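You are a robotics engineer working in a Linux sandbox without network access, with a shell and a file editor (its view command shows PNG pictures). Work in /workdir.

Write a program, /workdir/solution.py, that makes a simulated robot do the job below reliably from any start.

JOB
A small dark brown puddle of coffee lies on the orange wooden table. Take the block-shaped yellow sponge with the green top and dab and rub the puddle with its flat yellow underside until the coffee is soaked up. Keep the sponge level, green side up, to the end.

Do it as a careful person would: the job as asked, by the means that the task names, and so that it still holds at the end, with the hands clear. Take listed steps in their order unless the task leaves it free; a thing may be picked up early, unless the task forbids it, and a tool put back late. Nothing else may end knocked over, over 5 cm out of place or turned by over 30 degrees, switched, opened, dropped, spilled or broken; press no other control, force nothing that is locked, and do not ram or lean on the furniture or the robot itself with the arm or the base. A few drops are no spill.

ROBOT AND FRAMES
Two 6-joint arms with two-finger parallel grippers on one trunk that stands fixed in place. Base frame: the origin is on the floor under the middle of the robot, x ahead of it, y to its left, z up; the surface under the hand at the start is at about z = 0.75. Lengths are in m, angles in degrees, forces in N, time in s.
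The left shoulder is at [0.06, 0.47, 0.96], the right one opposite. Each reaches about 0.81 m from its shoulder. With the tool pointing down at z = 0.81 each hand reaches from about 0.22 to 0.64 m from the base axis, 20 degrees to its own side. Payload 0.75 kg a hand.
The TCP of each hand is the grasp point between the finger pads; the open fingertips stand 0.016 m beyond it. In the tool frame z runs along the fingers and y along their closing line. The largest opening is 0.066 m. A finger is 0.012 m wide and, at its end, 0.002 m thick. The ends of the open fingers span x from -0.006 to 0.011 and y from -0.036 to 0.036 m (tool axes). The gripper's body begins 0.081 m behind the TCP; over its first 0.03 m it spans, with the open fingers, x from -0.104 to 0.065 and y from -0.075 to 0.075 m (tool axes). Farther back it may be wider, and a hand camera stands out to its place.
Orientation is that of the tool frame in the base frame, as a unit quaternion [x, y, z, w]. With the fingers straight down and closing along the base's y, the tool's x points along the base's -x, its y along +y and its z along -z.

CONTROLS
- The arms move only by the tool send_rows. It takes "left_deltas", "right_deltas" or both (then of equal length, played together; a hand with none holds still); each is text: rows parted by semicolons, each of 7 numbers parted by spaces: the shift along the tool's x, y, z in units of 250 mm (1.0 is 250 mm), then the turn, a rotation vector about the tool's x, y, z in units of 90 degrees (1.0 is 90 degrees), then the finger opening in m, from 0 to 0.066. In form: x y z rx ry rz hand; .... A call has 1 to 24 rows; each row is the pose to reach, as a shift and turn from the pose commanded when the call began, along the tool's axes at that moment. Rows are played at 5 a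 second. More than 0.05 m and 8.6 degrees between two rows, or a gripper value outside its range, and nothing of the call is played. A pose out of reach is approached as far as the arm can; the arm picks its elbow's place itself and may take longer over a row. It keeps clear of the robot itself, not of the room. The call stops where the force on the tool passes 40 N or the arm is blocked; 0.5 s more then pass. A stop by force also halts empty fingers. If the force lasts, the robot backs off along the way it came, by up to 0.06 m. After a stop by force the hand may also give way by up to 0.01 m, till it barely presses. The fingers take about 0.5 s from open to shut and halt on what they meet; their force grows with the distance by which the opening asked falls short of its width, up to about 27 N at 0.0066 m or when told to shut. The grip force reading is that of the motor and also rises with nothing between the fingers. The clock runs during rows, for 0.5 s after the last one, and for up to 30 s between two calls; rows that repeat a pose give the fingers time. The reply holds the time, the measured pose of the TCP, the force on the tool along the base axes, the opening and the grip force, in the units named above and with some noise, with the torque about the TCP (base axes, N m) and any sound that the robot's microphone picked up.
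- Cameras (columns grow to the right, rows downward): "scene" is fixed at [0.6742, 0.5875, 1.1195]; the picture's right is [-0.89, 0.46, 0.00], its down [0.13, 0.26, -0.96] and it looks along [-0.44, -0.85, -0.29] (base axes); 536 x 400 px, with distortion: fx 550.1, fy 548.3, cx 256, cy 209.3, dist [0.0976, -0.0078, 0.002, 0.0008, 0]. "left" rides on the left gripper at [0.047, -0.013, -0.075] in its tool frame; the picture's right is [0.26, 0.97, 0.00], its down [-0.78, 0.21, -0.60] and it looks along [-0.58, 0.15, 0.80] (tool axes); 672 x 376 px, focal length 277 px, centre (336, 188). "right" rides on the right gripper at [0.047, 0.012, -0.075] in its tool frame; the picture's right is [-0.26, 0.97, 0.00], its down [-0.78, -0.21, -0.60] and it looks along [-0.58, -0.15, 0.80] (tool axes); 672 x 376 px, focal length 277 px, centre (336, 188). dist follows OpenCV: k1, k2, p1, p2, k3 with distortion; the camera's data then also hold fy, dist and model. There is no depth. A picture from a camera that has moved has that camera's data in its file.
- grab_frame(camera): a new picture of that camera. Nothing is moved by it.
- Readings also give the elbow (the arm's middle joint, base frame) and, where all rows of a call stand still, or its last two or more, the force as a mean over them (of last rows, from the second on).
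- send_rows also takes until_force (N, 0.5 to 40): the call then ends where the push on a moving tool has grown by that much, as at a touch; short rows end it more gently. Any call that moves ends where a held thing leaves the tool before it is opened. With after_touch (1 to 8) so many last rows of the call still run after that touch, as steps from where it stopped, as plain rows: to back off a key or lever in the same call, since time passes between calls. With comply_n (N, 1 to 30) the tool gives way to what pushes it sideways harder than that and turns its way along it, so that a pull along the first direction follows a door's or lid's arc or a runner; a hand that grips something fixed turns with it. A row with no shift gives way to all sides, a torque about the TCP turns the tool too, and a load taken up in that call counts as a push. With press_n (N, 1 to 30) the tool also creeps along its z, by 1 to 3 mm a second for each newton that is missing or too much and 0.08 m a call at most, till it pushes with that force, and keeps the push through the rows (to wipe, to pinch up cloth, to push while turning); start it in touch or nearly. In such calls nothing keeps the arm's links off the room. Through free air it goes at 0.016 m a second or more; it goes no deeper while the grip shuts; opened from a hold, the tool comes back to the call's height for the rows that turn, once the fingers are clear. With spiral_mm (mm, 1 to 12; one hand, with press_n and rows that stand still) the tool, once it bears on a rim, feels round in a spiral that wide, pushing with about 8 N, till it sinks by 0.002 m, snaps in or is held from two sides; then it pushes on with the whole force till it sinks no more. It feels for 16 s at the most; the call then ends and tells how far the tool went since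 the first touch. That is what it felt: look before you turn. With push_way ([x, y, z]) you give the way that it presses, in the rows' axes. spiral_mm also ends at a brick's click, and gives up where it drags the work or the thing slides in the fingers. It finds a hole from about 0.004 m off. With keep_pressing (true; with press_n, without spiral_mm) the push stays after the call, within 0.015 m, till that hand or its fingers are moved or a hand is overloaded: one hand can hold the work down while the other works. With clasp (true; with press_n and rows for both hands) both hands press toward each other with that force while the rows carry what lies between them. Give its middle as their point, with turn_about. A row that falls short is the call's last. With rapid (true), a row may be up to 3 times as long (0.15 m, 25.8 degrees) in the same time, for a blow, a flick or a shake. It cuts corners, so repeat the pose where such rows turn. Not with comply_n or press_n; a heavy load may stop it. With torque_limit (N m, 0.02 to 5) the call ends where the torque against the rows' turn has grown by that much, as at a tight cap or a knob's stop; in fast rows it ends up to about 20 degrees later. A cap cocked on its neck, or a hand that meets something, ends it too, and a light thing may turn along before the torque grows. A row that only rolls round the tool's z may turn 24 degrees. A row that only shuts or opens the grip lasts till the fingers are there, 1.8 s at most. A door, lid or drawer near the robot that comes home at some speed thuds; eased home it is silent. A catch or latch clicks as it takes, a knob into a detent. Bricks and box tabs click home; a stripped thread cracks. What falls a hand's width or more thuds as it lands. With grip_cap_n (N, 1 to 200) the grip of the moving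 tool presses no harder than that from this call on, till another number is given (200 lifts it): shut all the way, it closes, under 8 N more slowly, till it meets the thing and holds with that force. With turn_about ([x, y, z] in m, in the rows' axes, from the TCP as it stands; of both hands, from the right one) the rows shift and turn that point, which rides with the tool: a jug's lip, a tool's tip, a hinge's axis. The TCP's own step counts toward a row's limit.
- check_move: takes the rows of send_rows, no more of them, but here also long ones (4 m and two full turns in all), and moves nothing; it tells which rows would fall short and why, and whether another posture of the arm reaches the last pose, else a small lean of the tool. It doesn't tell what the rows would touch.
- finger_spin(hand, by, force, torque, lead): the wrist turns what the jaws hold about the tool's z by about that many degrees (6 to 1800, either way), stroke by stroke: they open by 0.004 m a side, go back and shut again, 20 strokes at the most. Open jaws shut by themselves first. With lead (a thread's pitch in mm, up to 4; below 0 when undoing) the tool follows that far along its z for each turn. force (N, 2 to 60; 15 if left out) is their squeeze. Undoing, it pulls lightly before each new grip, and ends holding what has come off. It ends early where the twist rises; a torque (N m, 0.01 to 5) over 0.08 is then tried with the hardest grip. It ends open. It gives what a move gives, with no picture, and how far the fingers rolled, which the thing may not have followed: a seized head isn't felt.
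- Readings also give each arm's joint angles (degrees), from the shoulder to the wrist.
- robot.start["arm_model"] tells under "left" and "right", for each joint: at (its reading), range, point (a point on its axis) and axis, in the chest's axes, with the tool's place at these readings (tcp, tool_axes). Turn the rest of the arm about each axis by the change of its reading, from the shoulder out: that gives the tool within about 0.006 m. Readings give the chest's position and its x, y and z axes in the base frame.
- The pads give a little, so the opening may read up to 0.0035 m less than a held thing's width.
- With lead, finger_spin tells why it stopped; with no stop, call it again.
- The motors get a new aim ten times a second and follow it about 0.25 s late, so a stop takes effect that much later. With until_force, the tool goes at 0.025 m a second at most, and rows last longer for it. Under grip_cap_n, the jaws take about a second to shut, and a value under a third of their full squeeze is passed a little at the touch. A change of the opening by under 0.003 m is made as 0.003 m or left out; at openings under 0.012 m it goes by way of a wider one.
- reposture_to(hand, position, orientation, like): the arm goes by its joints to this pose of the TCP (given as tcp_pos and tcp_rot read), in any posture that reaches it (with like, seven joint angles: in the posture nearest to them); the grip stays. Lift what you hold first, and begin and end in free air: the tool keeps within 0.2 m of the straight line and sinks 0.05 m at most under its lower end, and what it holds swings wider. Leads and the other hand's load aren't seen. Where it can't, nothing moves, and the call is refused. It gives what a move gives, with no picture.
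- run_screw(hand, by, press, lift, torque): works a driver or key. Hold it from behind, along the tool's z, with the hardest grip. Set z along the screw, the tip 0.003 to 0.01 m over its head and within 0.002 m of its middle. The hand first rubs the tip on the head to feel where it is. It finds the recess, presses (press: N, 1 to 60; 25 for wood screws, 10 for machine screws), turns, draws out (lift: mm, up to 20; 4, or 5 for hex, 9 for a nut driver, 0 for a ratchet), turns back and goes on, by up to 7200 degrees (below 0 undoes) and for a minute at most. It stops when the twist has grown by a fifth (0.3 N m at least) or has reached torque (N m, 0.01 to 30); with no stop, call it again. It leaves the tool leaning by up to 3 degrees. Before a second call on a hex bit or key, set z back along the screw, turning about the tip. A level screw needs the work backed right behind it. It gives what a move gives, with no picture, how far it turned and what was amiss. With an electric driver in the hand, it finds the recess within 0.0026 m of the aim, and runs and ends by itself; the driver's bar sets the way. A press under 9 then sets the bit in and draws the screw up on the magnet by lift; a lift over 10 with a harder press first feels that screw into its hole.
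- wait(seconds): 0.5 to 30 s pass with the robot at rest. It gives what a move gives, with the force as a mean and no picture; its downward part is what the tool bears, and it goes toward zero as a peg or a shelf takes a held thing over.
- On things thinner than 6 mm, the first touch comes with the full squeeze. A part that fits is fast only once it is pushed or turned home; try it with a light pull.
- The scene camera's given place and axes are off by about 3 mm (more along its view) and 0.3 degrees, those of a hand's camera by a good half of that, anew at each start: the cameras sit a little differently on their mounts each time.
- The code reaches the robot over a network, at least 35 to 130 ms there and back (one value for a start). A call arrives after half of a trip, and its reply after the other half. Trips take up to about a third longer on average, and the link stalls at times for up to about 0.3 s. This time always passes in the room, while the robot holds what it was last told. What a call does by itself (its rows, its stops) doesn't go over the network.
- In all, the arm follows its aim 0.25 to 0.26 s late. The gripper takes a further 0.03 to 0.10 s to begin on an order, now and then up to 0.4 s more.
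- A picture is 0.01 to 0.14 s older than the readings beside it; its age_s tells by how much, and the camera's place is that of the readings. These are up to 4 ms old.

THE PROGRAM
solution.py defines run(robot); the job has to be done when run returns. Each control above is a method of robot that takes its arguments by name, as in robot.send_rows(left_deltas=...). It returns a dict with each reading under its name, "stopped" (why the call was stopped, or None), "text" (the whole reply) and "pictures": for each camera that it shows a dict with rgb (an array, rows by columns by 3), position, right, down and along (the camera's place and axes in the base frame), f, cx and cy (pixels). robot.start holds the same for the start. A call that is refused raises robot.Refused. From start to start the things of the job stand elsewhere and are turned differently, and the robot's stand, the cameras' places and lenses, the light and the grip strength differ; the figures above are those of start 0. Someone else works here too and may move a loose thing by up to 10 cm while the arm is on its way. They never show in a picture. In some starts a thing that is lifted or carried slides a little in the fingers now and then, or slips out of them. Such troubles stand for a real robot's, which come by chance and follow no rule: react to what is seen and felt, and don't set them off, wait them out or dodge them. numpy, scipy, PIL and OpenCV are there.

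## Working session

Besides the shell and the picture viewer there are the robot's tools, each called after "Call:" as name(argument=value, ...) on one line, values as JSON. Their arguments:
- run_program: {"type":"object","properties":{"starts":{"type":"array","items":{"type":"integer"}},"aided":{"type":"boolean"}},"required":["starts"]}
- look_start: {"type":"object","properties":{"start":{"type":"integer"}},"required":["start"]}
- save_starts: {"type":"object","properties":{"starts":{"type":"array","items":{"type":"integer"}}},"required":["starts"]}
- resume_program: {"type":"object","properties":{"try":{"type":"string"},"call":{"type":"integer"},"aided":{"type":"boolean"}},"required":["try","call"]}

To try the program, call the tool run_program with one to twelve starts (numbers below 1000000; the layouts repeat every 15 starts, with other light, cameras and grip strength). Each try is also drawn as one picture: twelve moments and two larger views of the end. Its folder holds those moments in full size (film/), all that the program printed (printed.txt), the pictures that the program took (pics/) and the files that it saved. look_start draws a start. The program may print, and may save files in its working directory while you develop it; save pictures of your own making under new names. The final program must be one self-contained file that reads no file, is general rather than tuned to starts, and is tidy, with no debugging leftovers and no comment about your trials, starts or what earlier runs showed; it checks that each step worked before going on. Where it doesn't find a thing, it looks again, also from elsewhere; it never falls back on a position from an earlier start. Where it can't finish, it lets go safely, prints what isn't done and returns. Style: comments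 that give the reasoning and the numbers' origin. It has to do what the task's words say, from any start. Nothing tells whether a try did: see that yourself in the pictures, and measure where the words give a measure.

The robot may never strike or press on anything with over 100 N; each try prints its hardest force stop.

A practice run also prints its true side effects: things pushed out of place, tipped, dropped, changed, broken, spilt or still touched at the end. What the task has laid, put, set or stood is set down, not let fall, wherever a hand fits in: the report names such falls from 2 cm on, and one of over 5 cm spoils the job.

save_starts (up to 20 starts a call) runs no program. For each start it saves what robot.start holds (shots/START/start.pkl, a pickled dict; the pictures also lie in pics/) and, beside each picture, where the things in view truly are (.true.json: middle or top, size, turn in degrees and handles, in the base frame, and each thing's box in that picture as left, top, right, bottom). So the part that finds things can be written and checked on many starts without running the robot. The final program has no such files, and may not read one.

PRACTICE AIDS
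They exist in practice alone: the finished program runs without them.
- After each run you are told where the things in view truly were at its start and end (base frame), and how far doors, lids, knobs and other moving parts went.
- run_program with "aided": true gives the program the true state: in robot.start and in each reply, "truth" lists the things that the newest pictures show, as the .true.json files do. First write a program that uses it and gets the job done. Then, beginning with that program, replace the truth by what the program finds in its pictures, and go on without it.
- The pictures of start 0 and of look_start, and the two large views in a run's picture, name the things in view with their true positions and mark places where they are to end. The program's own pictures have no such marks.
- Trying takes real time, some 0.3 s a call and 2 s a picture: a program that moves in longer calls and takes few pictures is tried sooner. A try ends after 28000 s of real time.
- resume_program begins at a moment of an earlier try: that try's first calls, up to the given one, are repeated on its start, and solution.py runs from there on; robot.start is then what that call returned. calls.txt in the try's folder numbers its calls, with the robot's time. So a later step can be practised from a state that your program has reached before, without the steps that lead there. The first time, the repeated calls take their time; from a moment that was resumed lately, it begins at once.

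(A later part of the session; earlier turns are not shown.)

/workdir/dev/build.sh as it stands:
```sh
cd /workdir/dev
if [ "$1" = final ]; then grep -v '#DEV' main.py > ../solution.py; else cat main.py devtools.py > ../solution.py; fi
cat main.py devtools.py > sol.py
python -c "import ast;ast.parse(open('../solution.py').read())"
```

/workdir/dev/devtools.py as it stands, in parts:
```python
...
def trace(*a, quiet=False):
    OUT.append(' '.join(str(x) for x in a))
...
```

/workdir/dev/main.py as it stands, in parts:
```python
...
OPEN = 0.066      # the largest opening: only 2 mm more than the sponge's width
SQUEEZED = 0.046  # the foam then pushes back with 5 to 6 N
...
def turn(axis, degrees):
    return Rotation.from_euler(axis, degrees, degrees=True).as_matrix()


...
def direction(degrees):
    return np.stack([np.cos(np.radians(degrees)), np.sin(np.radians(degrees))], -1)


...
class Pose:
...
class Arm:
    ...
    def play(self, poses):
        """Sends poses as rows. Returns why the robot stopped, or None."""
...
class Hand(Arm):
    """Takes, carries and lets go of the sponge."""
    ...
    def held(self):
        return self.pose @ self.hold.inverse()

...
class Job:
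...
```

Call:
run_program(starts=[17,19,34,24,33])

```text
start 17: the program ran to its end; ended at 700 s after 578 calls; force stops 0; side effects: none; picture: runs/019_start17/film.png
truly, at the start (base frame, m): sponge middle [0.394, -0.216, 0.766]; cleaning dish middle [0.34, -0.38, 0.763], turned -180.0 degrees; pliers middle [0.372, -0.53, 0.758], turned -100.0 degrees; front left bare motor middle [0.663, -0.292, 0.771], turned to 0.0 degrees (shut 0.0, open 360.0); toothbrush middle [0.28, -0.53, 0.758], turned -85.0 degrees; anticlockwise spare propeller middle [0.7, -0.526, 0.758], turned -90.0 degrees; bare quadcopter middle [0.716, -0.188, 0.78], turned -162.0 degrees; propeller tray middle [0.7, -0.58, 0.765], turned -180.0 degrees; alcohol bottle middle [0.44, -0.75, 0.824], turned 150.0 degrees; rear left bare motor middle [0.806, -0.246, 0.771], turned to 0.0 degrees (shut 0.0, open 360.0); third head strap link middle [0.67, 0.061, 0.762], turned to -0.0 degrees (shut -60.0, open 60.0); clockwise spare propeller middle [0.7, -0.666, 0.758], turned -90.0 degrees; insulating tape middle [0.58, -0.73, 0.759], turned 180.0 degrees; second head strap link middle [0.683, 0.032, 0.762], turned to -0.0 degrees (shut -60.0, open 60.0); fourth head strap link middle [0.691, 0.087, 0.762], turned to -0.0 degrees (shut -60.0, open 60.0)
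truly, at the end (base frame, m): sponge middle [0.357, -0.033, 0.766]; cleaning dish middle [0.34, -0.38, 0.763], turned -180.0 degrees; front right bare motor middle [0.612, -0.134, 0.771], turned to -0.0 degrees (shut 0.0, open 360.0); toothbrush middle [0.28, -0.53, 0.758], turned -85.0 degrees; pliers middle [0.372, -0.53, 0.758], turned -100.0 degrees; third head strap link middle [0.67, 0.061, 0.762], turned to -0.0 degrees (shut -60.0, open 60.0); second head strap link middle [0.683, 0.032, 0.762], turned to -0.0 degrees (shut -60.0, open 60.0); fourth head strap link middle [0.691, 0.087, 0.762], turned to -0.0 degrees (shut -60.0, open 60.0); first head strap link middle [0.709, 0.016, 0.762], turned to -0.0 degrees (shut -60.0, open 60.0); fifth head strap link middle [0.726, 0.093, 0.762], turned to -0.0 degrees (shut -60.0, open 60.0); front left bare motor middle [0.663, -0.292, 0.771], turned to 0.0 degrees (shut 0.0, open 360.0)
truly, parts that move: front left bare motor turns from 0 (shut) to 360 (open) degrees: 0 at the start, 0 to 0 on the way, 0 at the end; rear left bare motor turns from 0 (shut) to 360 (open) degrees: 0 at the start, 0 to 0 on the way, 0 at the end; third head strap link turns from -60 (shut) to 60 (open) degrees: -0 at the start, -0 to -0 on the way, -0 at the end; second head strap link turns from -60 (shut) to 60 (open) degrees: -0 at the start, -0 to -0 on the way, -0 at the end; fourth head strap link turns from -60 (shut) to 60 (open) degrees: -0 at the start, -0 to -0 on the way, -0 at the end; front right bare motor turns from 0 (shut) to 360 (open) degrees: -0 at the start, -0 to -0 on the way, -0 at the end; first head strap link turns from -60 (shut) to 60 (open) degrees: -0 at the start, -0 to -0 on the way, -0 at the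 end; fifth head strap link turns from -60 (shut) to 60 (open) degrees: -0 at the start, -0 to -0 on the way, -0 at the end

start 19: the program ran to its end; ended at 688 s after 586 calls; force stops 0; side effects: none; picture: runs/019_start19/film.png
truly, at the start (base frame, m): sponge middle [0.388, -0.082, 0.766]; cleaning dish middle [0.34, -0.33, 0.763], turned 180.0 degrees; front right bare motor middle [0.612, -0.084, 0.771], turned to -0.0 degrees (shut 0.0, open 360.0); third head strap link middle [0.67, 0.11, 0.762], turned to -0.0 degrees (shut -60.0, open 60.0); fourth head strap link middle [0.691, 0.136, 0.762], turned to -0.0 degrees (shut -60.0, open 60.0); second head strap link middle [0.683, 0.081, 0.762], turned to -0.0 degrees (shut -60.0, open 60.0); pliers middle [0.372, -0.48, 0.758], turned -100.0 degrees; toothbrush middle [0.28, -0.48, 0.758], turned -85.0 degrees; spiral cable wrap middle [0.708, 0.098, 0.756], turned 112.0 degrees; front left bare motor middle [0.663, -0.242, 0.771], turned to 0.0 degrees (shut 0.0, open 360.0); fifth head strap link middle [0.726, 0.143, 0.762], turned to -0.0 degrees (shut -60.0, open 60.0); first head strap link middle [0.709, 0.066, 0.762], turned to -0.0 degrees (shut -60.0, open 60.0)
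truly, at the end (base frame, m): sponge middle [0.36, -0.037, 0.766]; cleaning dish middle [0.34, -0.33, 0.763], turned 180.0 degrees; toothbrush middle [0.28, -0.48, 0.758], turned -85.0 degrees; front right bare motor middle [0.612, -0.084, 0.771], turned to -0.0 degrees (shut 0.0, open 360.0); third head strap link middle [0.67, 0.11, 0.762], turned to -0.0 degrees (shut -60.0, open 60.0); second head strap link middle [0.683, 0.081, 0.762], turned to -0.0 degrees (shut -60.0, open 60.0); fourth head strap link middle [0.691, 0.136, 0.762], turned to -0.0 degrees (shut -60.0, open 60.0); first head strap link middle [0.709, 0.066, 0.762], turned to -0.0 degrees (shut -60.0, open 60.0); spiral cable wrap middle [0.708, 0.098, 0.756], turned 112.0 degrees; bare quadcopter middle [0.716, -0.138, 0.78], turned -162.0 degrees; fifth head strap link middle [0.726, 0.143, 0.762], turned to -0.0 degrees (shut -60.0, open 60.0); front left bare motor middle [0.663, -0.242, 0.771], turned to 0.0 degrees (shut 0.0, open 360.0); rear right bare motor middle [0.754, -0.038, 0.771], turned to -0.0 degrees (shut 0.0, open 360.0)
truly, parts that move: front right bare motor turns from 0 (shut) to 360 (open) degrees: -0 at the start, -0 to -0 on the way, -0 at the end; third head strap link turns from -60 (shut) to 60 (open) degrees: -0 at the start, -0 to -0 on the way, -0 at the end; fourth head strap link turns from -60 (shut) to 60 (open) degrees: -0 at the start, -0 to -0 on the way, -0 at the end; second head strap link turns from -60 (shut) to 60 (open) degrees: -0 at the start, -0 to -0 on the way, -0 at the end; front left bare motor turns from 0 (shut) to 360 (open) degrees: 0 at the start, 0 to 0 on the way, 0 at the end; fifth head strap link turns from -60 (shut) to 60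 (open) degrees: -0 at the start, -0 to -0 on the way, -0 at the end; first head strap link turns from -60 (shut) to 60 (open) degrees: -0 at the start, -0 to -0 on the way, -0 at the end; sixth head strap link turns from -60 (shut) to 60 (open) degrees: -0 at the start, -0 to -0 on the way, -0 at the end

start 34: the program ran to its end; ended at 649 s after 574 calls; force stops 0; side effects: none; picture: runs/019_start34/film.png
truly, at the start (base frame, m): sponge middle [0.388, -0.082, 0.766]; cleaning dish middle [0.34, -0.33, 0.763], turned 180.0 degrees; front right bare motor middle [0.612, -0.084, 0.771], turned to -0.0 degrees (shut 0.0, open 360.0); third head strap link middle [0.67, 0.11, 0.762], turned to -0.0 degrees (shut -60.0, open 60.0)
truly, at the end (base frame, m): sponge middle [0.357, -0.03, 0.766]; cleaning dish middle [0.34, -0.33, 0.763], turned 180.0 degrees; front right bare motor middle [0.612, -0.084, 0.771], turned to -0.0 degrees (shut 0.0, open 360.0); third head strap link middle [0.67, 0.11, 0.762], turned to -0.0 degrees (shut -60.0, open 60.0); second head strap link middle [0.683, 0.081, 0.762], turned to -0.0 degrees (shut -60.0, open 60.0); fourth head strap link middle [0.691, 0.136, 0.762], turned to -0.0 degrees (shut -60.0, open 60.0); first head strap link middle [0.709, 0.066, 0.762], turned to -0.0 degrees (shut -60.0, open 60.0); fifth head strap link middle [0.726, 0.143, 0.762], turned to -0.0 degrees (shut -60.0, open 60.0); bare quadcopter middle [0.716, -0.138, 0.78], turned -162.0 degrees; front left bare motor middle [0.663, -0.242, 0.771], turned to 0.0 degrees (shut 0.0, open 360.0); rear right bare motor middle [0.754, -0.038, 0.771], turned to -0.0 degrees (shut 0.0, open 360.0)
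truly, parts that move: front right bare motor turns from 0 (shut) to 360 (open) degrees: -0 at the start, -0 to -0 on the way, -0 at the end; third head strap link turns from -60 (shut) to 60 (open) degrees: -0 at the start, -0 to -0 on the way, -0 at the end; front left bare motor turns from 0 (shut) to 360 (open) degrees: 0 at the start, 0 to 0 on the way, 0 at the end; fourth head strap link turns from -60 (shut) to 60 (open) degrees: -0 at the start, -0 to -0 on the way, -0 at the end; second head strap link turns from -60 (shut) to 60 (open) degrees: -0 at the start, -0 to -0 on the way, -0 at the end; fifth head strap link turns from -60 (shut) to 60 (open) degrees: -0 at the start, -0 to -0 on the way, -0 at the end; first head strap link turns from -60 (shut) to 60 (open) degrees: -0 at the start, -0 to -0 on the way, -0 at the end; sixth head strap link turns from -60 (shut) to 60 (open) degrees: -0 at the start, -0 to -0 on the way, -0 at the end

start 24: the program ran to its end; ended at 699 s after 594 calls; force stops 0; side effects: none; picture: runs/019_start24/film.png
truly, at the start (base frame, m): sponge middle [0.335, -0.162, 0.766]; cleaning dish middle [0.34, -0.38, 0.763], turned 180.0 degrees; front right bare motor middle [0.612, -0.134, 0.771], turned to -0.0 degrees (shut 0.0, open 360.0); pliers middle [0.372, -0.53, 0.758], turned -100.0 degrees; front left bare motor middle [0.663, -0.292, 0.771], turned to 0.0 degrees (shut 0.0, open 360.0); toothbrush middle [0.28, -0.53, 0.758], turned -85.0 degrees; third head strap link middle [0.67, 0.06, 0.762], turned to -0.0 degrees (shut -60.0, open 60.0); bare quadcopter middle [0.715, -0.188, 0.78], turned -162.0 degrees; second head strap link middle [0.683, 0.031, 0.762], turned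 to -0.0 degrees (shut -60.0, open 60.0); fourth head strap link middle [0.691, 0.086, 0.762], turned to -0.0 degrees (shut -60.0, open 60.0); first head strap link middle [0.709, 0.016, 0.762], turned to -0.0 degrees (shut -60.0, open 60.0); spiral cable wrap middle [0.708, 0.048, 0.756], turned 112.0 degrees; fifth head strap link middle [0.726, 0.093, 0.762], turned to -0.0 degrees (shut -60.0, open 60.0); anticlockwise spare propeller middle [0.7, -0.526, 0.758], turned -90.0 degrees
truly, at the end (base frame, m): sponge middle [0.351, -0.041, 0.766]; cleaning dish middle [0.34, -0.38, 0.763], turned 180.0 degrees; front right bare motor middle [0.612, -0.134, 0.771], turned to -0.0 degrees (shut 0.0, open 360.0); toothbrush middle [0.28, -0.53, 0.758], turned -85.0 degrees; pliers middle [0.372, -0.53, 0.758], turned -100.0 degrees; third head strap link middle [0.67, 0.06, 0.762], turned to -0.0 degrees (shut -60.0, open 60.0); second head strap link middle [0.683, 0.031, 0.762], turned to -0.0 degrees (shut -60.0, open 60.0); fourth head strap link middle [0.691, 0.086, 0.762], turned to -0.0 degrees (shut -60.0, open 60.0); first head strap link middle [0.709, 0.016, 0.762], turned to -0.0 degrees (shut -60.0, open 60.0); fifth head strap link middle [0.726, 0.093, 0.762], turned to -0.0 degrees (shut -60.0, open 60.0); front left bare motor middle [0.663, -0.292, 0.771], turned to 0.0 degrees (shut 0.0, open 360.0)
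truly, parts that move: front right bare motor turns from 0 (shut) to 360 (open) degrees: -0 at the start, -0 to -0 on the way, -0 at the end; front left bare motor turns from 0 (shut) to 360 (open) degrees: 0 at the start, 0 to 0 on the way, 0 at the end; third head strap link turns from -60 (shut) to 60 (open) degrees: -0 at the start, -0 to -0 on the way, -0 at the end; second head strap link turns from -60 (shut) to 60 (open) degrees: -0 at the start, -0 to -0 on the way, -0 at the end; fourth head strap link turns from -60 (shut) to 60 (open) degrees: -0 at the start, -0 to -0 on the way, -0 at the end; first head strap link turns from -60 (shut) to 60 (open) degrees: -0 at the start, -0 to -0 on the way, -0 at the end; fifth head strap link turns from -60 (shut) to 60 (open) degrees: -0 at the start, -0 to -0 on the way, -0 at the end; rear right bare motor turns from 0 (shut) to 360 (open) degrees: -0 at the start, -0 to -0 on the way, -0 at the end

start 33: the program ran to its end; ended at 722 s after 585 calls; force stops 0; side effects: none; picture: runs/019_start33/film.png
truly, at the start (base frame, m): sponge middle [0.425, -0.207, 0.766]; cleaning dish middle [0.34, -0.33, 0.763], turned 180.0 degrees; pliers middle [0.372, -0.48, 0.758], turned -100.0 degrees; toothbrush middle [0.28, -0.48, 0.758], turned -85.0 degrees; front right bare motor middle [0.612, -0.084, 0.771], turned to -0.0 degrees (shut 0.0, open 360.0); front left bare motor middle [0.663, -0.242, 0.771], turned to 0.0 degrees (shut 0.0, open 360.0); third head strap link middle [0.67, 0.11, 0.762], turned to -0.0 degrees (shut -60.0, open 60.0); second head strap link middle [0.683, 0.081, 0.762], turned to -0.0 degrees (shut -60.0, open 60.0); fourth head strap link middle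 [0.691, 0.136, 0.762], turned to -0.0 degrees (shut -60.0, open 60.0); bare quadcopter middle [0.716, -0.138, 0.78], turned -162.0 degrees; first head strap link middle [0.709, 0.066, 0.762], turned to -0.0 degrees (shut -60.0, open 60.0); spiral cable wrap middle [0.708, 0.098, 0.756], turned 112.0 degrees
truly, at the end (base frame, m): sponge middle [0.357, -0.036, 0.766]; cleaning dish middle [0.34, -0.33, 0.763], turned 180.0 degrees; front right bare motor middle [0.612, -0.084, 0.771], turned to -0.0 degrees (shut 0.0, open 360.0); pliers middle [0.372, -0.48, 0.758], turned -100.0 degrees; third head strap link middle [0.67, 0.11, 0.762], turned to -0.0 degrees (shut -60.0, open 60.0); second head strap link middle [0.683, 0.081, 0.762], turned to -0.0 degrees (shut -60.0, open 60.0); fourth head strap link middle [0.691, 0.136, 0.762], turned to -0.0 degrees (shut -60.0, open 60.0); first head strap link middle [0.709, 0.066, 0.762], turned to -0.0 degrees (shut -60.0, open 60.0); spiral cable wrap middle [0.708, 0.098, 0.756], turned 112.0 degrees; bare quadcopter middle [0.716, -0.138, 0.78], turned -162.0 degrees; fifth head strap link middle [0.726, 0.143, 0.762], turned to -0.0 degrees (shut -60.0, open 60.0); front left bare motor middle [0.663, -0.242, 0.771], turned to 0.0 degrees (shut 0.0, open 360.0); rear right bare motor middle [0.754, -0.038, 0.771], turned to -0.0 degrees (shut 0.0, open 360.0)
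truly, parts that move: front right bare motor turns from 0 (shut) to 360 (open) degrees: -0 at the start, -0 to -0 on the way, -0 at the end; front left bare motor turns from 0 (shut) to 360 (open) degrees: 0 at the start, 0 to 0 on the way, 0 at the end; third head strap link turns from -60 (shut) to 60 (open) degrees: -0 at the start, -0 to -0 on the way, -0 at the end; second head strap link turns from -60 (shut) to 60 (open) degrees: -0 at the start, -0 to -0 on the way, -0 at the end; fourth head strap link turns from -60 (shut) to 60 (open) degrees: -0 at the start, -0 to -0 on the way, -0 at the end; first head strap link turns from -60 (shut) to 60 (open) degrees: -0 at the start, -0 to -0 on the way, -0 at the end; fifth head strap link turns from -60 (shut) to 60 (open) degrees: -0 at the start, -0 to -0 on the way, -0 at the end; sixth head strap link turns from -60 (shut) to 60 (open) degrees: -0 at the start, -0 to -0 on the way, -0 at the end
```

```bash
cd /workdir/dev; sh build.sh; grep -H "CYCLE\|PRINT" ../runs/019_*/out.txt | sed 's/.*start\([0-9]*\).out.txt:CYCLE/\1/' | sort -k2,4 | cut -c1-120
```

```text
17 0.018 0.046 plain close 1 wipe 1 z -19.6 -19.5 looks 2 g 4.1 6.2 iou 0.91
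19 0.018 0.046 plain close 0 wipe 0 z -19.4 -19.4 looks 2 g 3.7 6.0 iou 0.88
24 0.018 0.046 plain close 1 wipe 0 z -17.6 -16.0 looks 2 g 3.4 5.9 iou 0.91
33 0.018 0.046 plain close 0 wipe 0 z -19.0 -16.2 looks 2 g 3.6 5.4 iou 0.94
34 0.018 0.046 plain close 0 wipe 0 z -16.8 -15.8 looks 2 g 2.9 4.7 iou 0.91
17 0.018 0.046 ramp close 0 wipe 0 z -17.4 -20.6 looks 2 g 3.7 5.5 iou 0.89
19 0.018 0.046 ramp close 1 wipe 5 z -18.4 -17.5 looks 2 g 3.5 5.2 iou 0.9
24 0.018 0.046 ramp close 1 wipe 3 z -16.7 -16.2 looks 2 g 3.3 5.1 iou 0.91
33 0.018 0.046 ramp close 0 wipe 0 z -17.9 -17.6 looks 2 g 3.6 5.5 iou 0.87
34 0.018 0.046 ramp close 1 wipe 0 z -18.0 -18.0 looks 2 g 3.3 5.2 iou 0.88
17 0.018 0.051 plain close 0 wipe 0 z -20.4 -24.0 looks 2 g 3.1 4.9 iou 0.9
19 0.018 0.051 plain close 0 wipe 0 z -18.4 -18.4 looks 2 g 2.8 4.0 iou 0.93
24 0.018 0.051 plain close 0 wipe 0 z -19.5 -18.6 looks 2 g 3.6 5.0 iou 0.92
33 0.018 0.051 plain close 1 wipe 0 z -17.2 -16.6 looks 2 g 2.7 4.4 iou 0.92
34 0.018 0.051 plain close 0 wipe 0 z -16.6 -17.4 looks 2 g 2.6 3.9 iou 0.9
17 0.018 0.051 ramp close 2 wipe 0 z -18.2 -20.4 looks 2 g 3.0 4.6 iou 0.92
19 0.018 0.051 ramp close 1 wipe 0 z -16.8 -17.4 looks 2 g 2.9 4.2 iou 0.91
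24 0.018 0.051 ramp close 2 wipe 0 z -17.9 -15.8 looks 2 g 2.9 4.0 iou 0.9
33 0.018 0.051 ramp close 1 wipe 0 z -20.2 -20.3 looks 2 g 3.6 5.2 iou 0.9
34 0.018 0.051 ramp close 0 wipe 0 z -18.0 -18.3 looks 2 g 2.5 4.1 iou 0.9
17 0.022 0.046 plain close 0 wipe 0 z -19.6 -18.2 looks 2 g 3.8 5.3 iou 0.9
19 0.022 0.046 plain close 0 wipe 0 z -21.0 -20.6 looks 2 g 4.0 5.6 iou 0.91
24 0.022 0.046 plain close 1 wipe 0 z -20.7 -18.8 looks 2 g 4.3 6.4 iou 0.88
33 0.022 0.046 plain close 0 wipe 0 z -21.4 -21.0 looks 2 g 4.7 5.9 iou 0.86
34 0.022 0.046 plain close 0 wipe 0 z -25.0 -24.9 looks 2 g 4.5 6.7 iou 0.92
17 0.022 0.046 ramp close 1 wipe 0 z -22.6 -27.2 looks 2 g 5.2 6.4 iou 0.88
19 0.022 0.046 ramp close 1 wipe 0 z -23.1 -23.3 looks 2 g 4.5 6.5 iou 0.91
24 0.022 0.046 ramp close 2 wipe 0 z -21.6 -21.2 looks 2 g 4.3 6.2 iou 0.89
33 0.022 0.046 ramp close 1 wipe 2 z -22.4 -22.6 looks 2 g 4.4 6.6 iou 0.9
34 0.022 0.046 ramp close 1 wipe 0 z -22.4 -20.2 looks 2 g 4.2 6.1 iou 0.91
17 0.022 0.051 plain close 1 wipe 0 z -19.8 -21.5 looks 2 g 3.1 4.7 iou 0.92
19 0.022 0.051 plain close 0 wipe 0 z -18.8 -19.6 looks 2 g 2.2 3.9 iou 0.86
24 0.022 0.051 plain close 1 wipe 0 z -21.9 -21.2 looks 2 g 2.9 4.6 iou 0.94
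33 0.022 0.051 plain close 0 wipe 0 z -20.8 -19.6 looks 2 g 3.2 4.9 iou 0.93
34 0.022 0.051 plain close 0 wipe 0 z -22.0 -22.0 looks 2 g 3.0 4.8 iou 0.91
17 0.022 0.051 ramp close 1 wipe 0 z -23.1 -22.8 looks 2 g 3.2 5.2 iou 0.79
19 0.022 0.051 ramp close 1 wipe 0 z -21.3 -19.8 looks 2 g 3.2 4.9 iou 0.93
24 0.022 0.051 ramp close 2 wipe 0 z -21.8 -21.2 looks 2 g 3.1 5.0 iou 0.91
33 0.022 0.051 ramp close 1 wipe 0 z -20.9 -21.2 looks 2 g 3.7 5.0 iou 0.89
34 0.022 0.051 ramp close 1 wipe 0 z -20.6 -21.0 looks 2 g 3.0 4.6 iou 0.91
```

```bash
cd /workdir/dev; cat > e11.py <<'E'

_run = run
def run(robot):
    rng = np.random.default_rng(int(robot.start['left_tcp_pos'][0] * 1e4) + int(robot.start['right_tcp_pos'][1] * -1e4))
    count = dict(find=0, survey=0, carry=0)
    def moved(sp, lo, hi, deg):
        for _ in range(100):
            d = rng.uniform(lo, hi) * direction(rng.uniform(0, 360)); xy = sp.pos[:2] + d
            if xy[0] > 0.3 and xy[1] < 0.0 and xy[0] < 0.55: break
        a = rng.uniform(-deg, deg)
        trace('PRINT FAULT moved', np.round(d, 3), round(a))
        return Pose([*xy, sp.pos[2]], turn('z', a) @ sp.rot)
    find, survey, take, carry = Job.find_sponge, Hand.survey, Hand.take, Hand.carry
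    def f_find(self):
        sp = find(self); count['find'] += 1
        return moved(sp, 0.07, 0.1, 40) if count['find'] in (1, 4) else sp
    def f_take(self, sp):
        count['survey'] += 1
        return take(self, moved(sp, 0.01, 0.1, 25) if count['survey'] in (1, 4) else sp)
    slip_at = {2, int(rng.integers(6, 32))}
    def f_carry(self, places, heading, height, step=0.02):
        count['carry'] += 1
        if count['carry'] in slip_at:
            trace('PRINT FAULT slip at height', round(self.held.pos[2] - self.sponge.pos[2], 3))
            self.opening = OPEN; self.play([self.aim] * 3); self.opening = SQUEEZED
        return carry(self, places, heading, height, step)
    Job.find_sponge, Hand.take, Hand.carry = f_find, f_take, f_carry
    _run(robot)
E
cat main.py devtools.py e11.py > ../solution.py; python -c "import ast;ast.parse(open('../solution.py').read())"
```

```text
(no output)
```

Call:
run_program(starts=[0,6,12,13,7,3])

```text
start 0: the program ran to its end; ended at 310 s after 259 calls; force stops 0; side effects: none; picture: runs/020_start0/film.png
truly, at the start (base frame, m): sponge middle [0.526, -0.132, 0.766]; cleaning dish middle [0.39, -0.33, 0.763], turned 180.0 degrees; front right bare motor middle [0.662, -0.084, 0.771], turned to -0.0 degrees (shut 0.0, open 360.0); pliers middle [0.422, -0.48, 0.758], turned -100.0 degrees; toothbrush middle [0.33, -0.48, 0.758], turned -85.0 degrees; front left bare motor middle [0.713, -0.242, 0.771], turned to 0.0 degrees (shut 0.0, open 360.0); third head strap link middle [0.72, 0.11, 0.762], turned to -0.0 degrees (shut -60.0, open 60.0); fourth head strap link middle [0.741, 0.136, 0.762], turned to -0.0 degrees (shut -60.0, open 60.0); second head strap link middle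 [0.733, 0.081, 0.762], turned to -0.0 degrees (shut -60.0, open 60.0); bare quadcopter middle [0.766, -0.138, 0.78], turned -162.0 degrees; spiral cable wrap middle [0.758, 0.098, 0.756], turned 112.0 degrees; first head strap link middle [0.759, 0.066, 0.762], turned to -0.0 degrees (shut -60.0, open 60.0); fifth head strap link middle [0.776, 0.143, 0.762], turned to -0.0 degrees (shut -60.0, open 60.0)
truly, at the end (base frame, m): sponge middle [0.376, -0.025, 0.766]; cleaning dish middle [0.39, -0.33, 0.763], turned 180.0 degrees; toothbrush middle [0.33, -0.48, 0.758], turned -85.0 degrees; pliers middle [0.422, -0.48, 0.758], turned -100.0 degrees
truly, parts that move: front right bare motor turns from 0 (shut) to 360 (open) degrees: -0 at the start, -0 to -0 on the way, -0 at the end; front left bare motor turns from 0 (shut) to 360 (open) degrees: 0 at the start, 0 to 0 on the way, 0 at the end; third head strap link turns from -60 (shut) to 60 (open) degrees: -0 at the start, -0 to -0 on the way, -0 at the end; fourth head strap link turns from -60 (shut) to 60 (open) degrees: -0 at the start, -0 to -0 on the way, -0 at the end; second head strap link turns from -60 (shut) to 60 (open) degrees: -0 at the start, -0 to -0 on the way, -0 at the end; first head strap link turns from -60 (shut) to 60 (open) degrees: -0 at the start, -0 to -0 on the way, -0 at the end; fifth head strap link turns from -60 (shut) to 60 (open) degrees: -0 at the start, -0 to -0 on the way, -0 at the end; sixth head strap link turns from -60 (shut) to 60 (open) degrees: -0 at the start, -0 to -0 on the way, -0 at the end
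Looking again: the sponge slipped out of the fingers
Looking again: the sponge slipped out of the fingers
Looking again: the sponge is not lying flat before the fingers
Looking again: the sponge is not lying flat before the fingers
The coffee is soaked up; the sponge lies level and the hands are clear.

start 6: the program ran to its end; ended at 249 s after 196 calls; force stops 0; side effects: none; picture: runs/020_start6/film.png
truly, at the start (base frame, m): sponge middle [0.526, -0.25, 0.766]; cleaning dish middle [0.39, -0.38, 0.763], turned 180.0 degrees; pliers middle [0.422, -0.53, 0.758], turned -100.0 degrees; toothbrush middle [0.33, -0.53, 0.758], turned -85.0 degrees; front left bare motor middle [0.713, -0.292, 0.771], turned to 0.0 degrees (shut 0.0, open 360.0); front right bare motor middle [0.662, -0.134, 0.771], turned to -0.0 degrees (shut 0.0, open 360.0); bare quadcopter middle [0.765, -0.188, 0.78], turned -162.0 degrees; anticlockwise spare propeller middle [0.75, -0.526, 0.758], turned -90.0 degrees; alcohol bottle middle [0.49, -0.75, 0.824], turned 150.0 degrees
truly, at the end (base frame, m): sponge middle [0.373, -0.05, 0.766]; cleaning dish middle [0.39, -0.38, 0.763], turned 180.0 degrees; toothbrush middle [0.33, -0.53, 0.758], turned -85.0 degrees; pliers middle [0.422, -0.53, 0.758], turned -100.0 degrees
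truly, parts that move: front left bare motor turns from 0 (shut) to 360 (open) degrees: 0 at the start, 0 to 0 on the way, 0 at the end; front right bare motor turns from 0 (shut) to 360 (open) degrees: -0 at the start, -0 to -0 on the way, -0 at the end; third head strap link turns from -60 (shut) to 60 (open) degrees: -0 at the start, -0 to -0 on the way, -0 at the end; fourth head strap link turns from -60 (shut) to 60 (open) degrees: -0 at the start, -0 to -0 on the way, -0 at the end; second head strap link turns from -60 (shut) to 60 (open) degrees: -0 at the start, -0 to -0 on the way, -0 at the end; fifth head strap link turns from -60 (shut) to 60 (open) degrees: -0 at the start, -0 to -0 on the way, -0 at the end; first head strap link turns from -60 (shut) to 60 (open) degrees: -0 at the start, -0 to -0 on the way, -0 at the end; sixth head strap link turns from -60 (shut) to 60 (open) degrees: -0 at the start, -0 to -0 on the way, -0 at the end
Looking again: the sponge is not lying flat before the fingers
Looking again: the sponge has been moved
Looking again: the sponge slipped out of the fingers
Looking again: the sponge is not lying flat before the fingers
The coffee is soaked up; the sponge lies level and the hands are clear.

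start 12: the program ran to its end; ended at 280 s after 230 calls; force stops 0; side effects: none; picture: runs/020_start12/film.png
truly, at the start (base frame, m): sponge middle [0.32, -0.197, 0.766]; cleaning dish middle [0.39, -0.38, 0.763], turned 180.0 degrees; front right bare motor middle [0.662, -0.134, 0.771], turned to -0.0 degrees (shut 0.0, open 360.0); toothbrush middle [0.33, -0.53, 0.758], turned -85.0 degrees; pliers middle [0.422, -0.53, 0.758], turned -100.0 degrees; front left bare motor middle [0.713, -0.292, 0.771], turned to 0.0 degrees (shut 0.0, open 360.0); third head strap link middle [0.72, 0.06, 0.762], turned to -0.0 degrees (shut -60.0, open 60.0)
truly, at the end (base frame, m): sponge middle [0.351, -0.057, 0.766]; cleaning dish middle [0.39, -0.38, 0.763], turned 180.0 degrees
truly, parts that move: front right bare motor turns from 0 (shut) to 360 (open) degrees: -0 at the start, -0 to -0 on the way, -0 at the end; front left bare motor turns from 0 (shut) to 360 (open) degrees: 0 at the start, 0 to 0 on the way, 0 at the end; third head strap link turns from -60 (shut) to 60 (open) degrees: -0 at the start, -0 to -0 on the way, -0 at the end; fourth head strap link turns from -60 (shut) to 60 (open) degrees: -0 at the start, -0 to -0 on the way, -0 at the end; second head strap link turns from -60 (shut) to 60 (open) degrees: -0 at the start, -0 to -0 on the way, -0 at the end; first head strap link turns from -60 (shut) to 60 (open) degrees: -0 at the start, -0 to -0 on the way, -0 at the end; fifth head strap link turns from -60 (shut) to 60 (open) degrees: -0 at the start, -0 to -0 on the way, -0 at the end; sixth head strap link turns from -60 (shut) to 60 (open) degrees: -0 at the start, -0 to -0 on the way, -0 at the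 end
Looking again: the sponge is not lying flat before the fingers
Looking again: the sponge has been moved
Looking again: the sponge slipped out of the fingers
Looking again: the sponge is not lying flat before the fingers
Looking again: the sponge has been moved
The coffee is soaked up; the sponge lies level and the hands are clear.

start 13: the program ran to its end; ended at 282 s after 238 calls; force stops 0; side effects: none; picture: runs/020_start13/film.png
truly, at the start (base frame, m): sponge middle [0.401, -0.058, 0.766]; cleaning dish middle [0.34, -0.33, 0.763], turned 180.0 degrees; front right bare motor middle [0.612, -0.084, 0.771], turned to -0.0 degrees (shut 0.0, open 360.0); third head strap link middle [0.67, 0.11, 0.762], turned to -0.0 degrees (shut -60.0, open 60.0); fourth head strap link middle [0.691, 0.136, 0.762], turned to -0.0 degrees (shut -60.0, open 60.0); second head strap link middle [0.683, 0.081, 0.762], turned to -0.0 degrees (shut -60.0, open 60.0); front left bare motor middle [0.663, -0.242, 0.771], turned to 0.0 degrees (shut 0.0, open 360.0); spiral cable wrap middle [0.708, 0.098, 0.756], turned 112.0 degrees; fifth head strap link middle [0.726, 0.143, 0.762], turned to -0.0 degrees (shut -60.0, open 60.0); pliers middle [0.372, -0.48, 0.758], turned -100.0 degrees; first head strap link middle [0.709, 0.066, 0.762], turned to -0.0 degrees (shut -60.0, open 60.0); toothbrush middle [0.28, -0.48, 0.758], turned -85.0 degrees
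truly, at the end (base frame, m): sponge middle [0.381, -0.039, 0.766]; cleaning dish middle [0.34, -0.33, 0.763], turned 180.0 degrees; toothbrush middle [0.28, -0.48, 0.758], turned -85.0 degrees; front left bare motor middle [0.663, -0.242, 0.771], turned to 0.0 degrees (shut 0.0, open 360.0); front right bare motor middle [0.612, -0.084, 0.771], turned to -0.0 degrees (shut 0.0, open 360.0)
truly, parts that move: front right bare motor turns from 0 (shut) to 360 (open) degrees: -0 at the start, -0 to -0 on the way, -0 at the end; third head strap link turns from -60 (shut) to 60 (open) degrees: -0 at the start, -0 to -0 on the way, -0 at the end; fourth head strap link turns from -60 (shut) to 60 (open) degrees: -0 at the start, -0 to -0 on the way, -0 at the end; second head strap link turns from -60 (shut) to 60 (open) degrees: -0 at the start, -0 to -0 on the way, -0 at the end; front left bare motor turns from 0 (shut) to 360 (open) degrees: 0 at the start, 0 to 0 on the way, 0 at the end; fifth head strap link turns from -60 (shut) to 60 (open) degrees: -0 at the start, -0 to -0 on the way, -0 at the end; first head strap link turns from -60 (shut) to 60 (open) degrees: -0 at the start, -0 to -0 on the way, -0 at the end; sixth head strap link turns from -60 (shut) to 60 (open) degrees: -0 at the start, -0 to -0 on the way, -0 at the end
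Looking again: the sponge has been moved
Looking again: the sponge slipped out of the fingers
Looking again: the sponge slipped out of the fingers
Looking again: the sponge has been moved
The coffee is soaked up; the sponge lies level and the hands are clear.

start 7: the program ran to its end; ended at 229 s after 205 calls; force stops 0; side effects: none; picture: runs/020_start7/film.png
truly, at the start (base frame, m): sponge middle [0.345, -0.18, 0.766]; cleaning dish middle [0.39, -0.38, 0.763], turned 180.0 degrees; pliers middle [0.422, -0.53, 0.758], turned -100.0 degrees; toothbrush middle [0.33, -0.53, 0.758], turned -85.0 degrees; front right bare motor middle [0.662, -0.134, 0.771], turned to -0.0 degrees (shut 0.0, open 360.0); front left bare motor middle [0.713, -0.292, 0.771], turned to 0.0 degrees (shut 0.0, open 360.0)
truly, at the end (base frame, m): sponge middle [0.35, -0.042, 0.766]; cleaning dish middle [0.39, -0.38, 0.763], turned 180.0 degrees
truly, parts that move: front right bare motor turns from 0 (shut) to 360 (open) degrees: -0 at the start, -0 to -0 on the way, -0 at the end; front left bare motor turns from 0 (shut) to 360 (open) degrees: 0 at the start, 0 to 0 on the way, 0 at the end; third head strap link turns from -60 (shut) to 60 (open) degrees: -0 at the start, -0 to -0 on the way, -0 at the end; fourth head strap link turns from -60 (shut) to 60 (open) degrees: -0 at the start, -0 to -0 on the way, -0 at the end; second head strap link turns from -60 (shut) to 60 (open) degrees: -0 at the start, -0 to -0 on the way, -0 at the end; fifth head strap link turns from -60 (shut) to 60 (open) degrees: -0 at the start, -0 to -0 on the way, -0 at the end; first head strap link turns from -60 (shut) to 60 (open) degrees: -0 at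 the start, -0 to -0 on the way, -0 at the end; sixth head strap link turns from -60 (shut) to 60 (open) degrees: -0 at the start, -0 to -0 on the way, -0 at the end
Looking again: the sponge has been moved
Looking again: the sponge slipped out of the fingers
Looking again: the sponge is not lying flat before the fingers
The coffee is soaked up; the sponge lies level and the hands are clear.

start 3: the program ran to its end; ended at 342 s after 264 calls; force stops 0; side effects: none; picture: runs/020_start3/film.png
truly, at the start (base frame, m): sponge middle [0.425, -0.207, 0.766]; cleaning dish middle [0.34, -0.33, 0.763], turned 180.0 degrees; pliers middle [0.372, -0.48, 0.758], turned -100.0 degrees; front left bare motor middle [0.663, -0.242, 0.771], turned to 0.0 degrees (shut 0.0, open 360.0); toothbrush middle [0.28, -0.48, 0.758], turned -85.0 degrees; front right bare motor middle [0.612, -0.084, 0.771], turned to -0.0 degrees (shut 0.0, open 360.0); bare quadcopter middle [0.716, -0.138, 0.78], turned -162.0 degrees; anticlockwise spare propeller middle [0.7, -0.476, 0.758], turned -90.0 degrees; propeller tray middle [0.7, -0.53, 0.765], turned 180.0 degrees; third head strap link middle [0.67, 0.11, 0.762], turned to -0.0 degrees (shut -60.0, open 60.0); rear left bare motor middle [0.806, -0.196, 0.771], turned to 0.0 degrees (shut 0.0, open 360.0); second head strap link middle [0.683, 0.081, 0.762], turned to -0.0 degrees (shut -60.0, open 60.0); alcohol bottle middle [0.44, -0.7, 0.824], turned 150.0 degrees; fourth head strap link middle [0.691, 0.136, 0.762], turned to -0.0 degrees (shut -60.0, open 60.0)
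truly, at the end (base frame, m): sponge middle [0.326, -0.017, 0.766]; cleaning dish middle [0.34, -0.33, 0.763], turned 180.0 degrees; toothbrush middle [0.28, -0.48, 0.758], turned -85.0 degrees; pliers middle [0.372, -0.48, 0.758], turned -100.0 degrees
truly, parts that move: front left bare motor turns from 0 (shut) to 360 (open) degrees: 0 at the start, 0 to 0 on the way, 0 at the end; front right bare motor turns from 0 (shut) to 360 (open) degrees: -0 at the start, -0 to -0 on the way, -0 at the end; third head strap link turns from -60 (shut) to 60 (open) degrees: -0 at the start, -0 to -0 on the way, -0 at the end; rear left bare motor turns from 0 (shut) to 360 (open) degrees: 0 at the start, 0 to 0 on the way, 0 at the end; second head strap link turns from -60 (shut) to 60 (open) degrees: -0 at the start, -0 to -0 on the way, -0 at the end; fourth head strap link turns from -60 (shut) to 60 (open) degrees: -0 at the start, -0 to -0 on the way, -0 at the end; first head strap link turns from -60 (shut) to 60 (open) degrees: -0 at the start, -0 to -0 on the way, -0 at the end; fifth head strap link turns from -60 (shut) to 60 (open) degrees: -0 at the start, -0 to -0 on the way, -0 at the end
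Looking again: the sponge has been moved
Looking again: the sponge slipped out of the fingers
Looking again: the sponge is not lying flat before the fingers
Looking again: the sponge is not lying flat before the fingers
Looking again: the sponge has slid in the fingers
The coffee is soaked up; the sponge lies level and the hands are clear.
```

```bash
cd /workdir/dev; sh build.sh; python flag.py ../runs/020_* | cut -c1-150 | sed 's/PRINT //; s/Looking again: the sponge//' | awk '/^[0-9]/{print; next}{gsub(/^ +/,""); printf "      %s\n",$0}'; grep -n "slid in" -B12 -A22 ../runs/020_start3/out.txt | grep -v "miss\|fit\|cand" | cut -c1-170
```

```text
0 t=309.9 off 78 plans rrrllll Fmax 27 slant 17 unseen 3 putback 1 lanes ['[9, 9, 9]'] ['wet cells 0 seen 1.0']
      FAULT moved [-0.073 -0.042] -2
      FAULT moved [0.015 0.003] -14
      FAULT slip at height 0.03
      slipped out of the fingers
      FAULT slip at height 0.03
      slipped out of the fingers
      FAULT moved [-0.018 -0.088] -31
      is not lying flat before the fingers
      FAULT moved [ 0.016 -0.095] -14
      is not lying flat before the fingers
12 t=279.4 off 88 plans rrrrrll Fmax 32 slant 3 unseen 4 putback 0 lanes ['[9, 9, 9]'] ['wet cells 0 seen 1.0']
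      FAULT moved [-0.005 -0.086] 25
      is not lying flat before the fingers
      FAULT moved [ 0.093 -0.019] 24
      has been moved
      FAULT slip at height 0.034
      slipped out of the fingers
      FAULT moved [-0.006 -0.082] 26
      is not lying flat before the fingers
      FAULT moved [ 0.014 -0.053] -1
      has been moved
      FAULT slip at height -0.002
13 t=282.0 off 72 plans rllllll Fmax 26 slant 17 unseen 1 putback 1 lanes ['[9, 9, 9]'] ['wet cells 0 seen 1.0']
      FAULT moved [ 0.023 -0.07 ] -32
      FAULT moved [-0.026  0.002] -19
      has been moved
      FAULT slip at height 0.027
      slipped out of the fingers
      FAULT slip at height 0.016
      slipped out of the fingers
      FAULT moved [-0.028  0.075] 37
      FAULT moved [-0.087  0.004] 3
      has been moved
3 t=341.4 off 70 plans rrrrlrlll Fmax 22 slant 6 unseen 3 putback 0 lanes ['[9, 9]'] ['wet cells 0 seen 1.0']
      FAULT moved [0.074 0.01 ] 6
      FAULT moved [ 0.02  -0.024] -7
      has been moved
      FAULT slip at height 0.033
      slipped out of the fingers
      FAULT moved [0.07  0.019] 28
      is not lying flat before the fingers
      FAULT moved [0.072 0.034] -11
      is not lying flat before the fingers
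      FAULT slip at height 0.015
      has slid in the fingers
6 t=248.6 off 95 plans rrrrrl Fmax 26 slant 6 unseen 3 putback 0 lanes ['[9, 9]'] ['wet cells 0 seen 1.0']
      FAULT moved [-0.016 -0.094] -3
      is not lying flat before the fingers
      FAULT moved [-0.072 -0.047] 8
      has been moved
      FAULT slip at height 0.031
      slipped out of the fingers
      FAULT moved [-0.066 -0.053] 12
      is not lying flat before the fingers
      FAULT moved [0.016 0.023] 15
      FAULT slip at height 0.0
7 t=228.7 off 87 plans rrrrlll Fmax 28 slant 4 unseen 2 putback 0 lanes ['[9, 9]'] ['wet cells 0 seen 1.0']
      FAULT moved [ 0.036 -0.079] -31
      FAULT moved [-0.016 -0.048] -9
      has been moved
      FAULT slip at height 0.033
      slipped out of the fingers
      FAULT moved [0.068 0.047] 11
      FAULT moved [-0.009 -0.094] 8
      is not lying flat before the fingers
      FAULT slip at height -0.003
406-L t=193.2 p=[0.389 0.061 0.777] F=[-1.8, 1.7, 14.5] w=0.0471 g=4.2 q=[51, 36, 0, 98, 2, 22, -3]  
408-L t=197.9 p=[0.453 0.12  0.778] F=[-1.2, -7.8, 6.6] w=0.0471 g=3.9 q=[41, 36, 0, 97, 4, 22, -3]  
410-L t=202.9 p=[0.395 0.066 0.777] F=[2.9, 3.4, 4.8] w=0.0471 g=4.3 q=[50, 36, 0, 98, 2, 21, -3]  
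412-L t=207.6 p=[0.453 0.122 0.777] F=[-2.5, -5.6, 5.2] w=0.0471 g=4.9 q=[41, 36, 0, 97, 4, 22, -4]  
414-L t=209.1 p=[0.456 0.133 0.787] F=[11.2, -9.7, -6.8] w=0.0468 g=3.8 q=[40, 35, 0, 98, 3, 25, -4]  
416-  HELD 35935 0.62
417:PRINT Looking again: the sponge has slid in the fingers
418-L t=210.3 p=[0.454 0.133 0.79 ] F=[12.9, -9.5, -7.2] w=0.0474 g=3.0 q=[40, 34, 0, 98, 2, 25, -2]  
420-L t=212.5 p=[0.457 0.132 0.787] F=[-6.6, 5.1, 4.2] w=0.0468 g=3.8 q=[40, 35, 0, 98, 2, 23, -2]  
422-L t=214.8 p=[0.457 0.132 0.787] F=[4.7, -4.2, 0.6] w=0.0612 g=0.9 q=[40, 35, 0, 98, 2, 23, -2]  
423-L t=217.0 p=[0.457 0.131 0.787] F=[5.4, -5.1, -0.2] w=0.066 g=0.0 q=[40, 35, 0, 98, 2, 23, -2]  
432-  located (array([0.463, 0.126, 0.781]), np.float64(-39.5)) share 0.78
433-  TIPS [ -3.1  32.7 -12.5] [ -4.8 -33.3 -13. ] rel [ 0.5 -1.  -1.5] n [ 0.035 -0.007  0.999]
434-L t=219.1 p=[0.441 0.145 0.787] F=[12.4, -9.3, -6.7] w=0.066 g=0.1 q=[40, 32, 0, 103, 0, 22, 0]  
436-L t=220.8 p=[0.425 0.157 0.787] F=[10.2, -10.2, -8.2] w=0.066 g=0.0 q=[40, 29, 0, 108, 1, 19, 0]  
438-L t=222.4 p=[0.409 0.171 0.786] F=[11.5, -9.4, -7.8] w=0.066 g=0.0 q=[41, 27, 0, 113, 0, 16, 2]  
```

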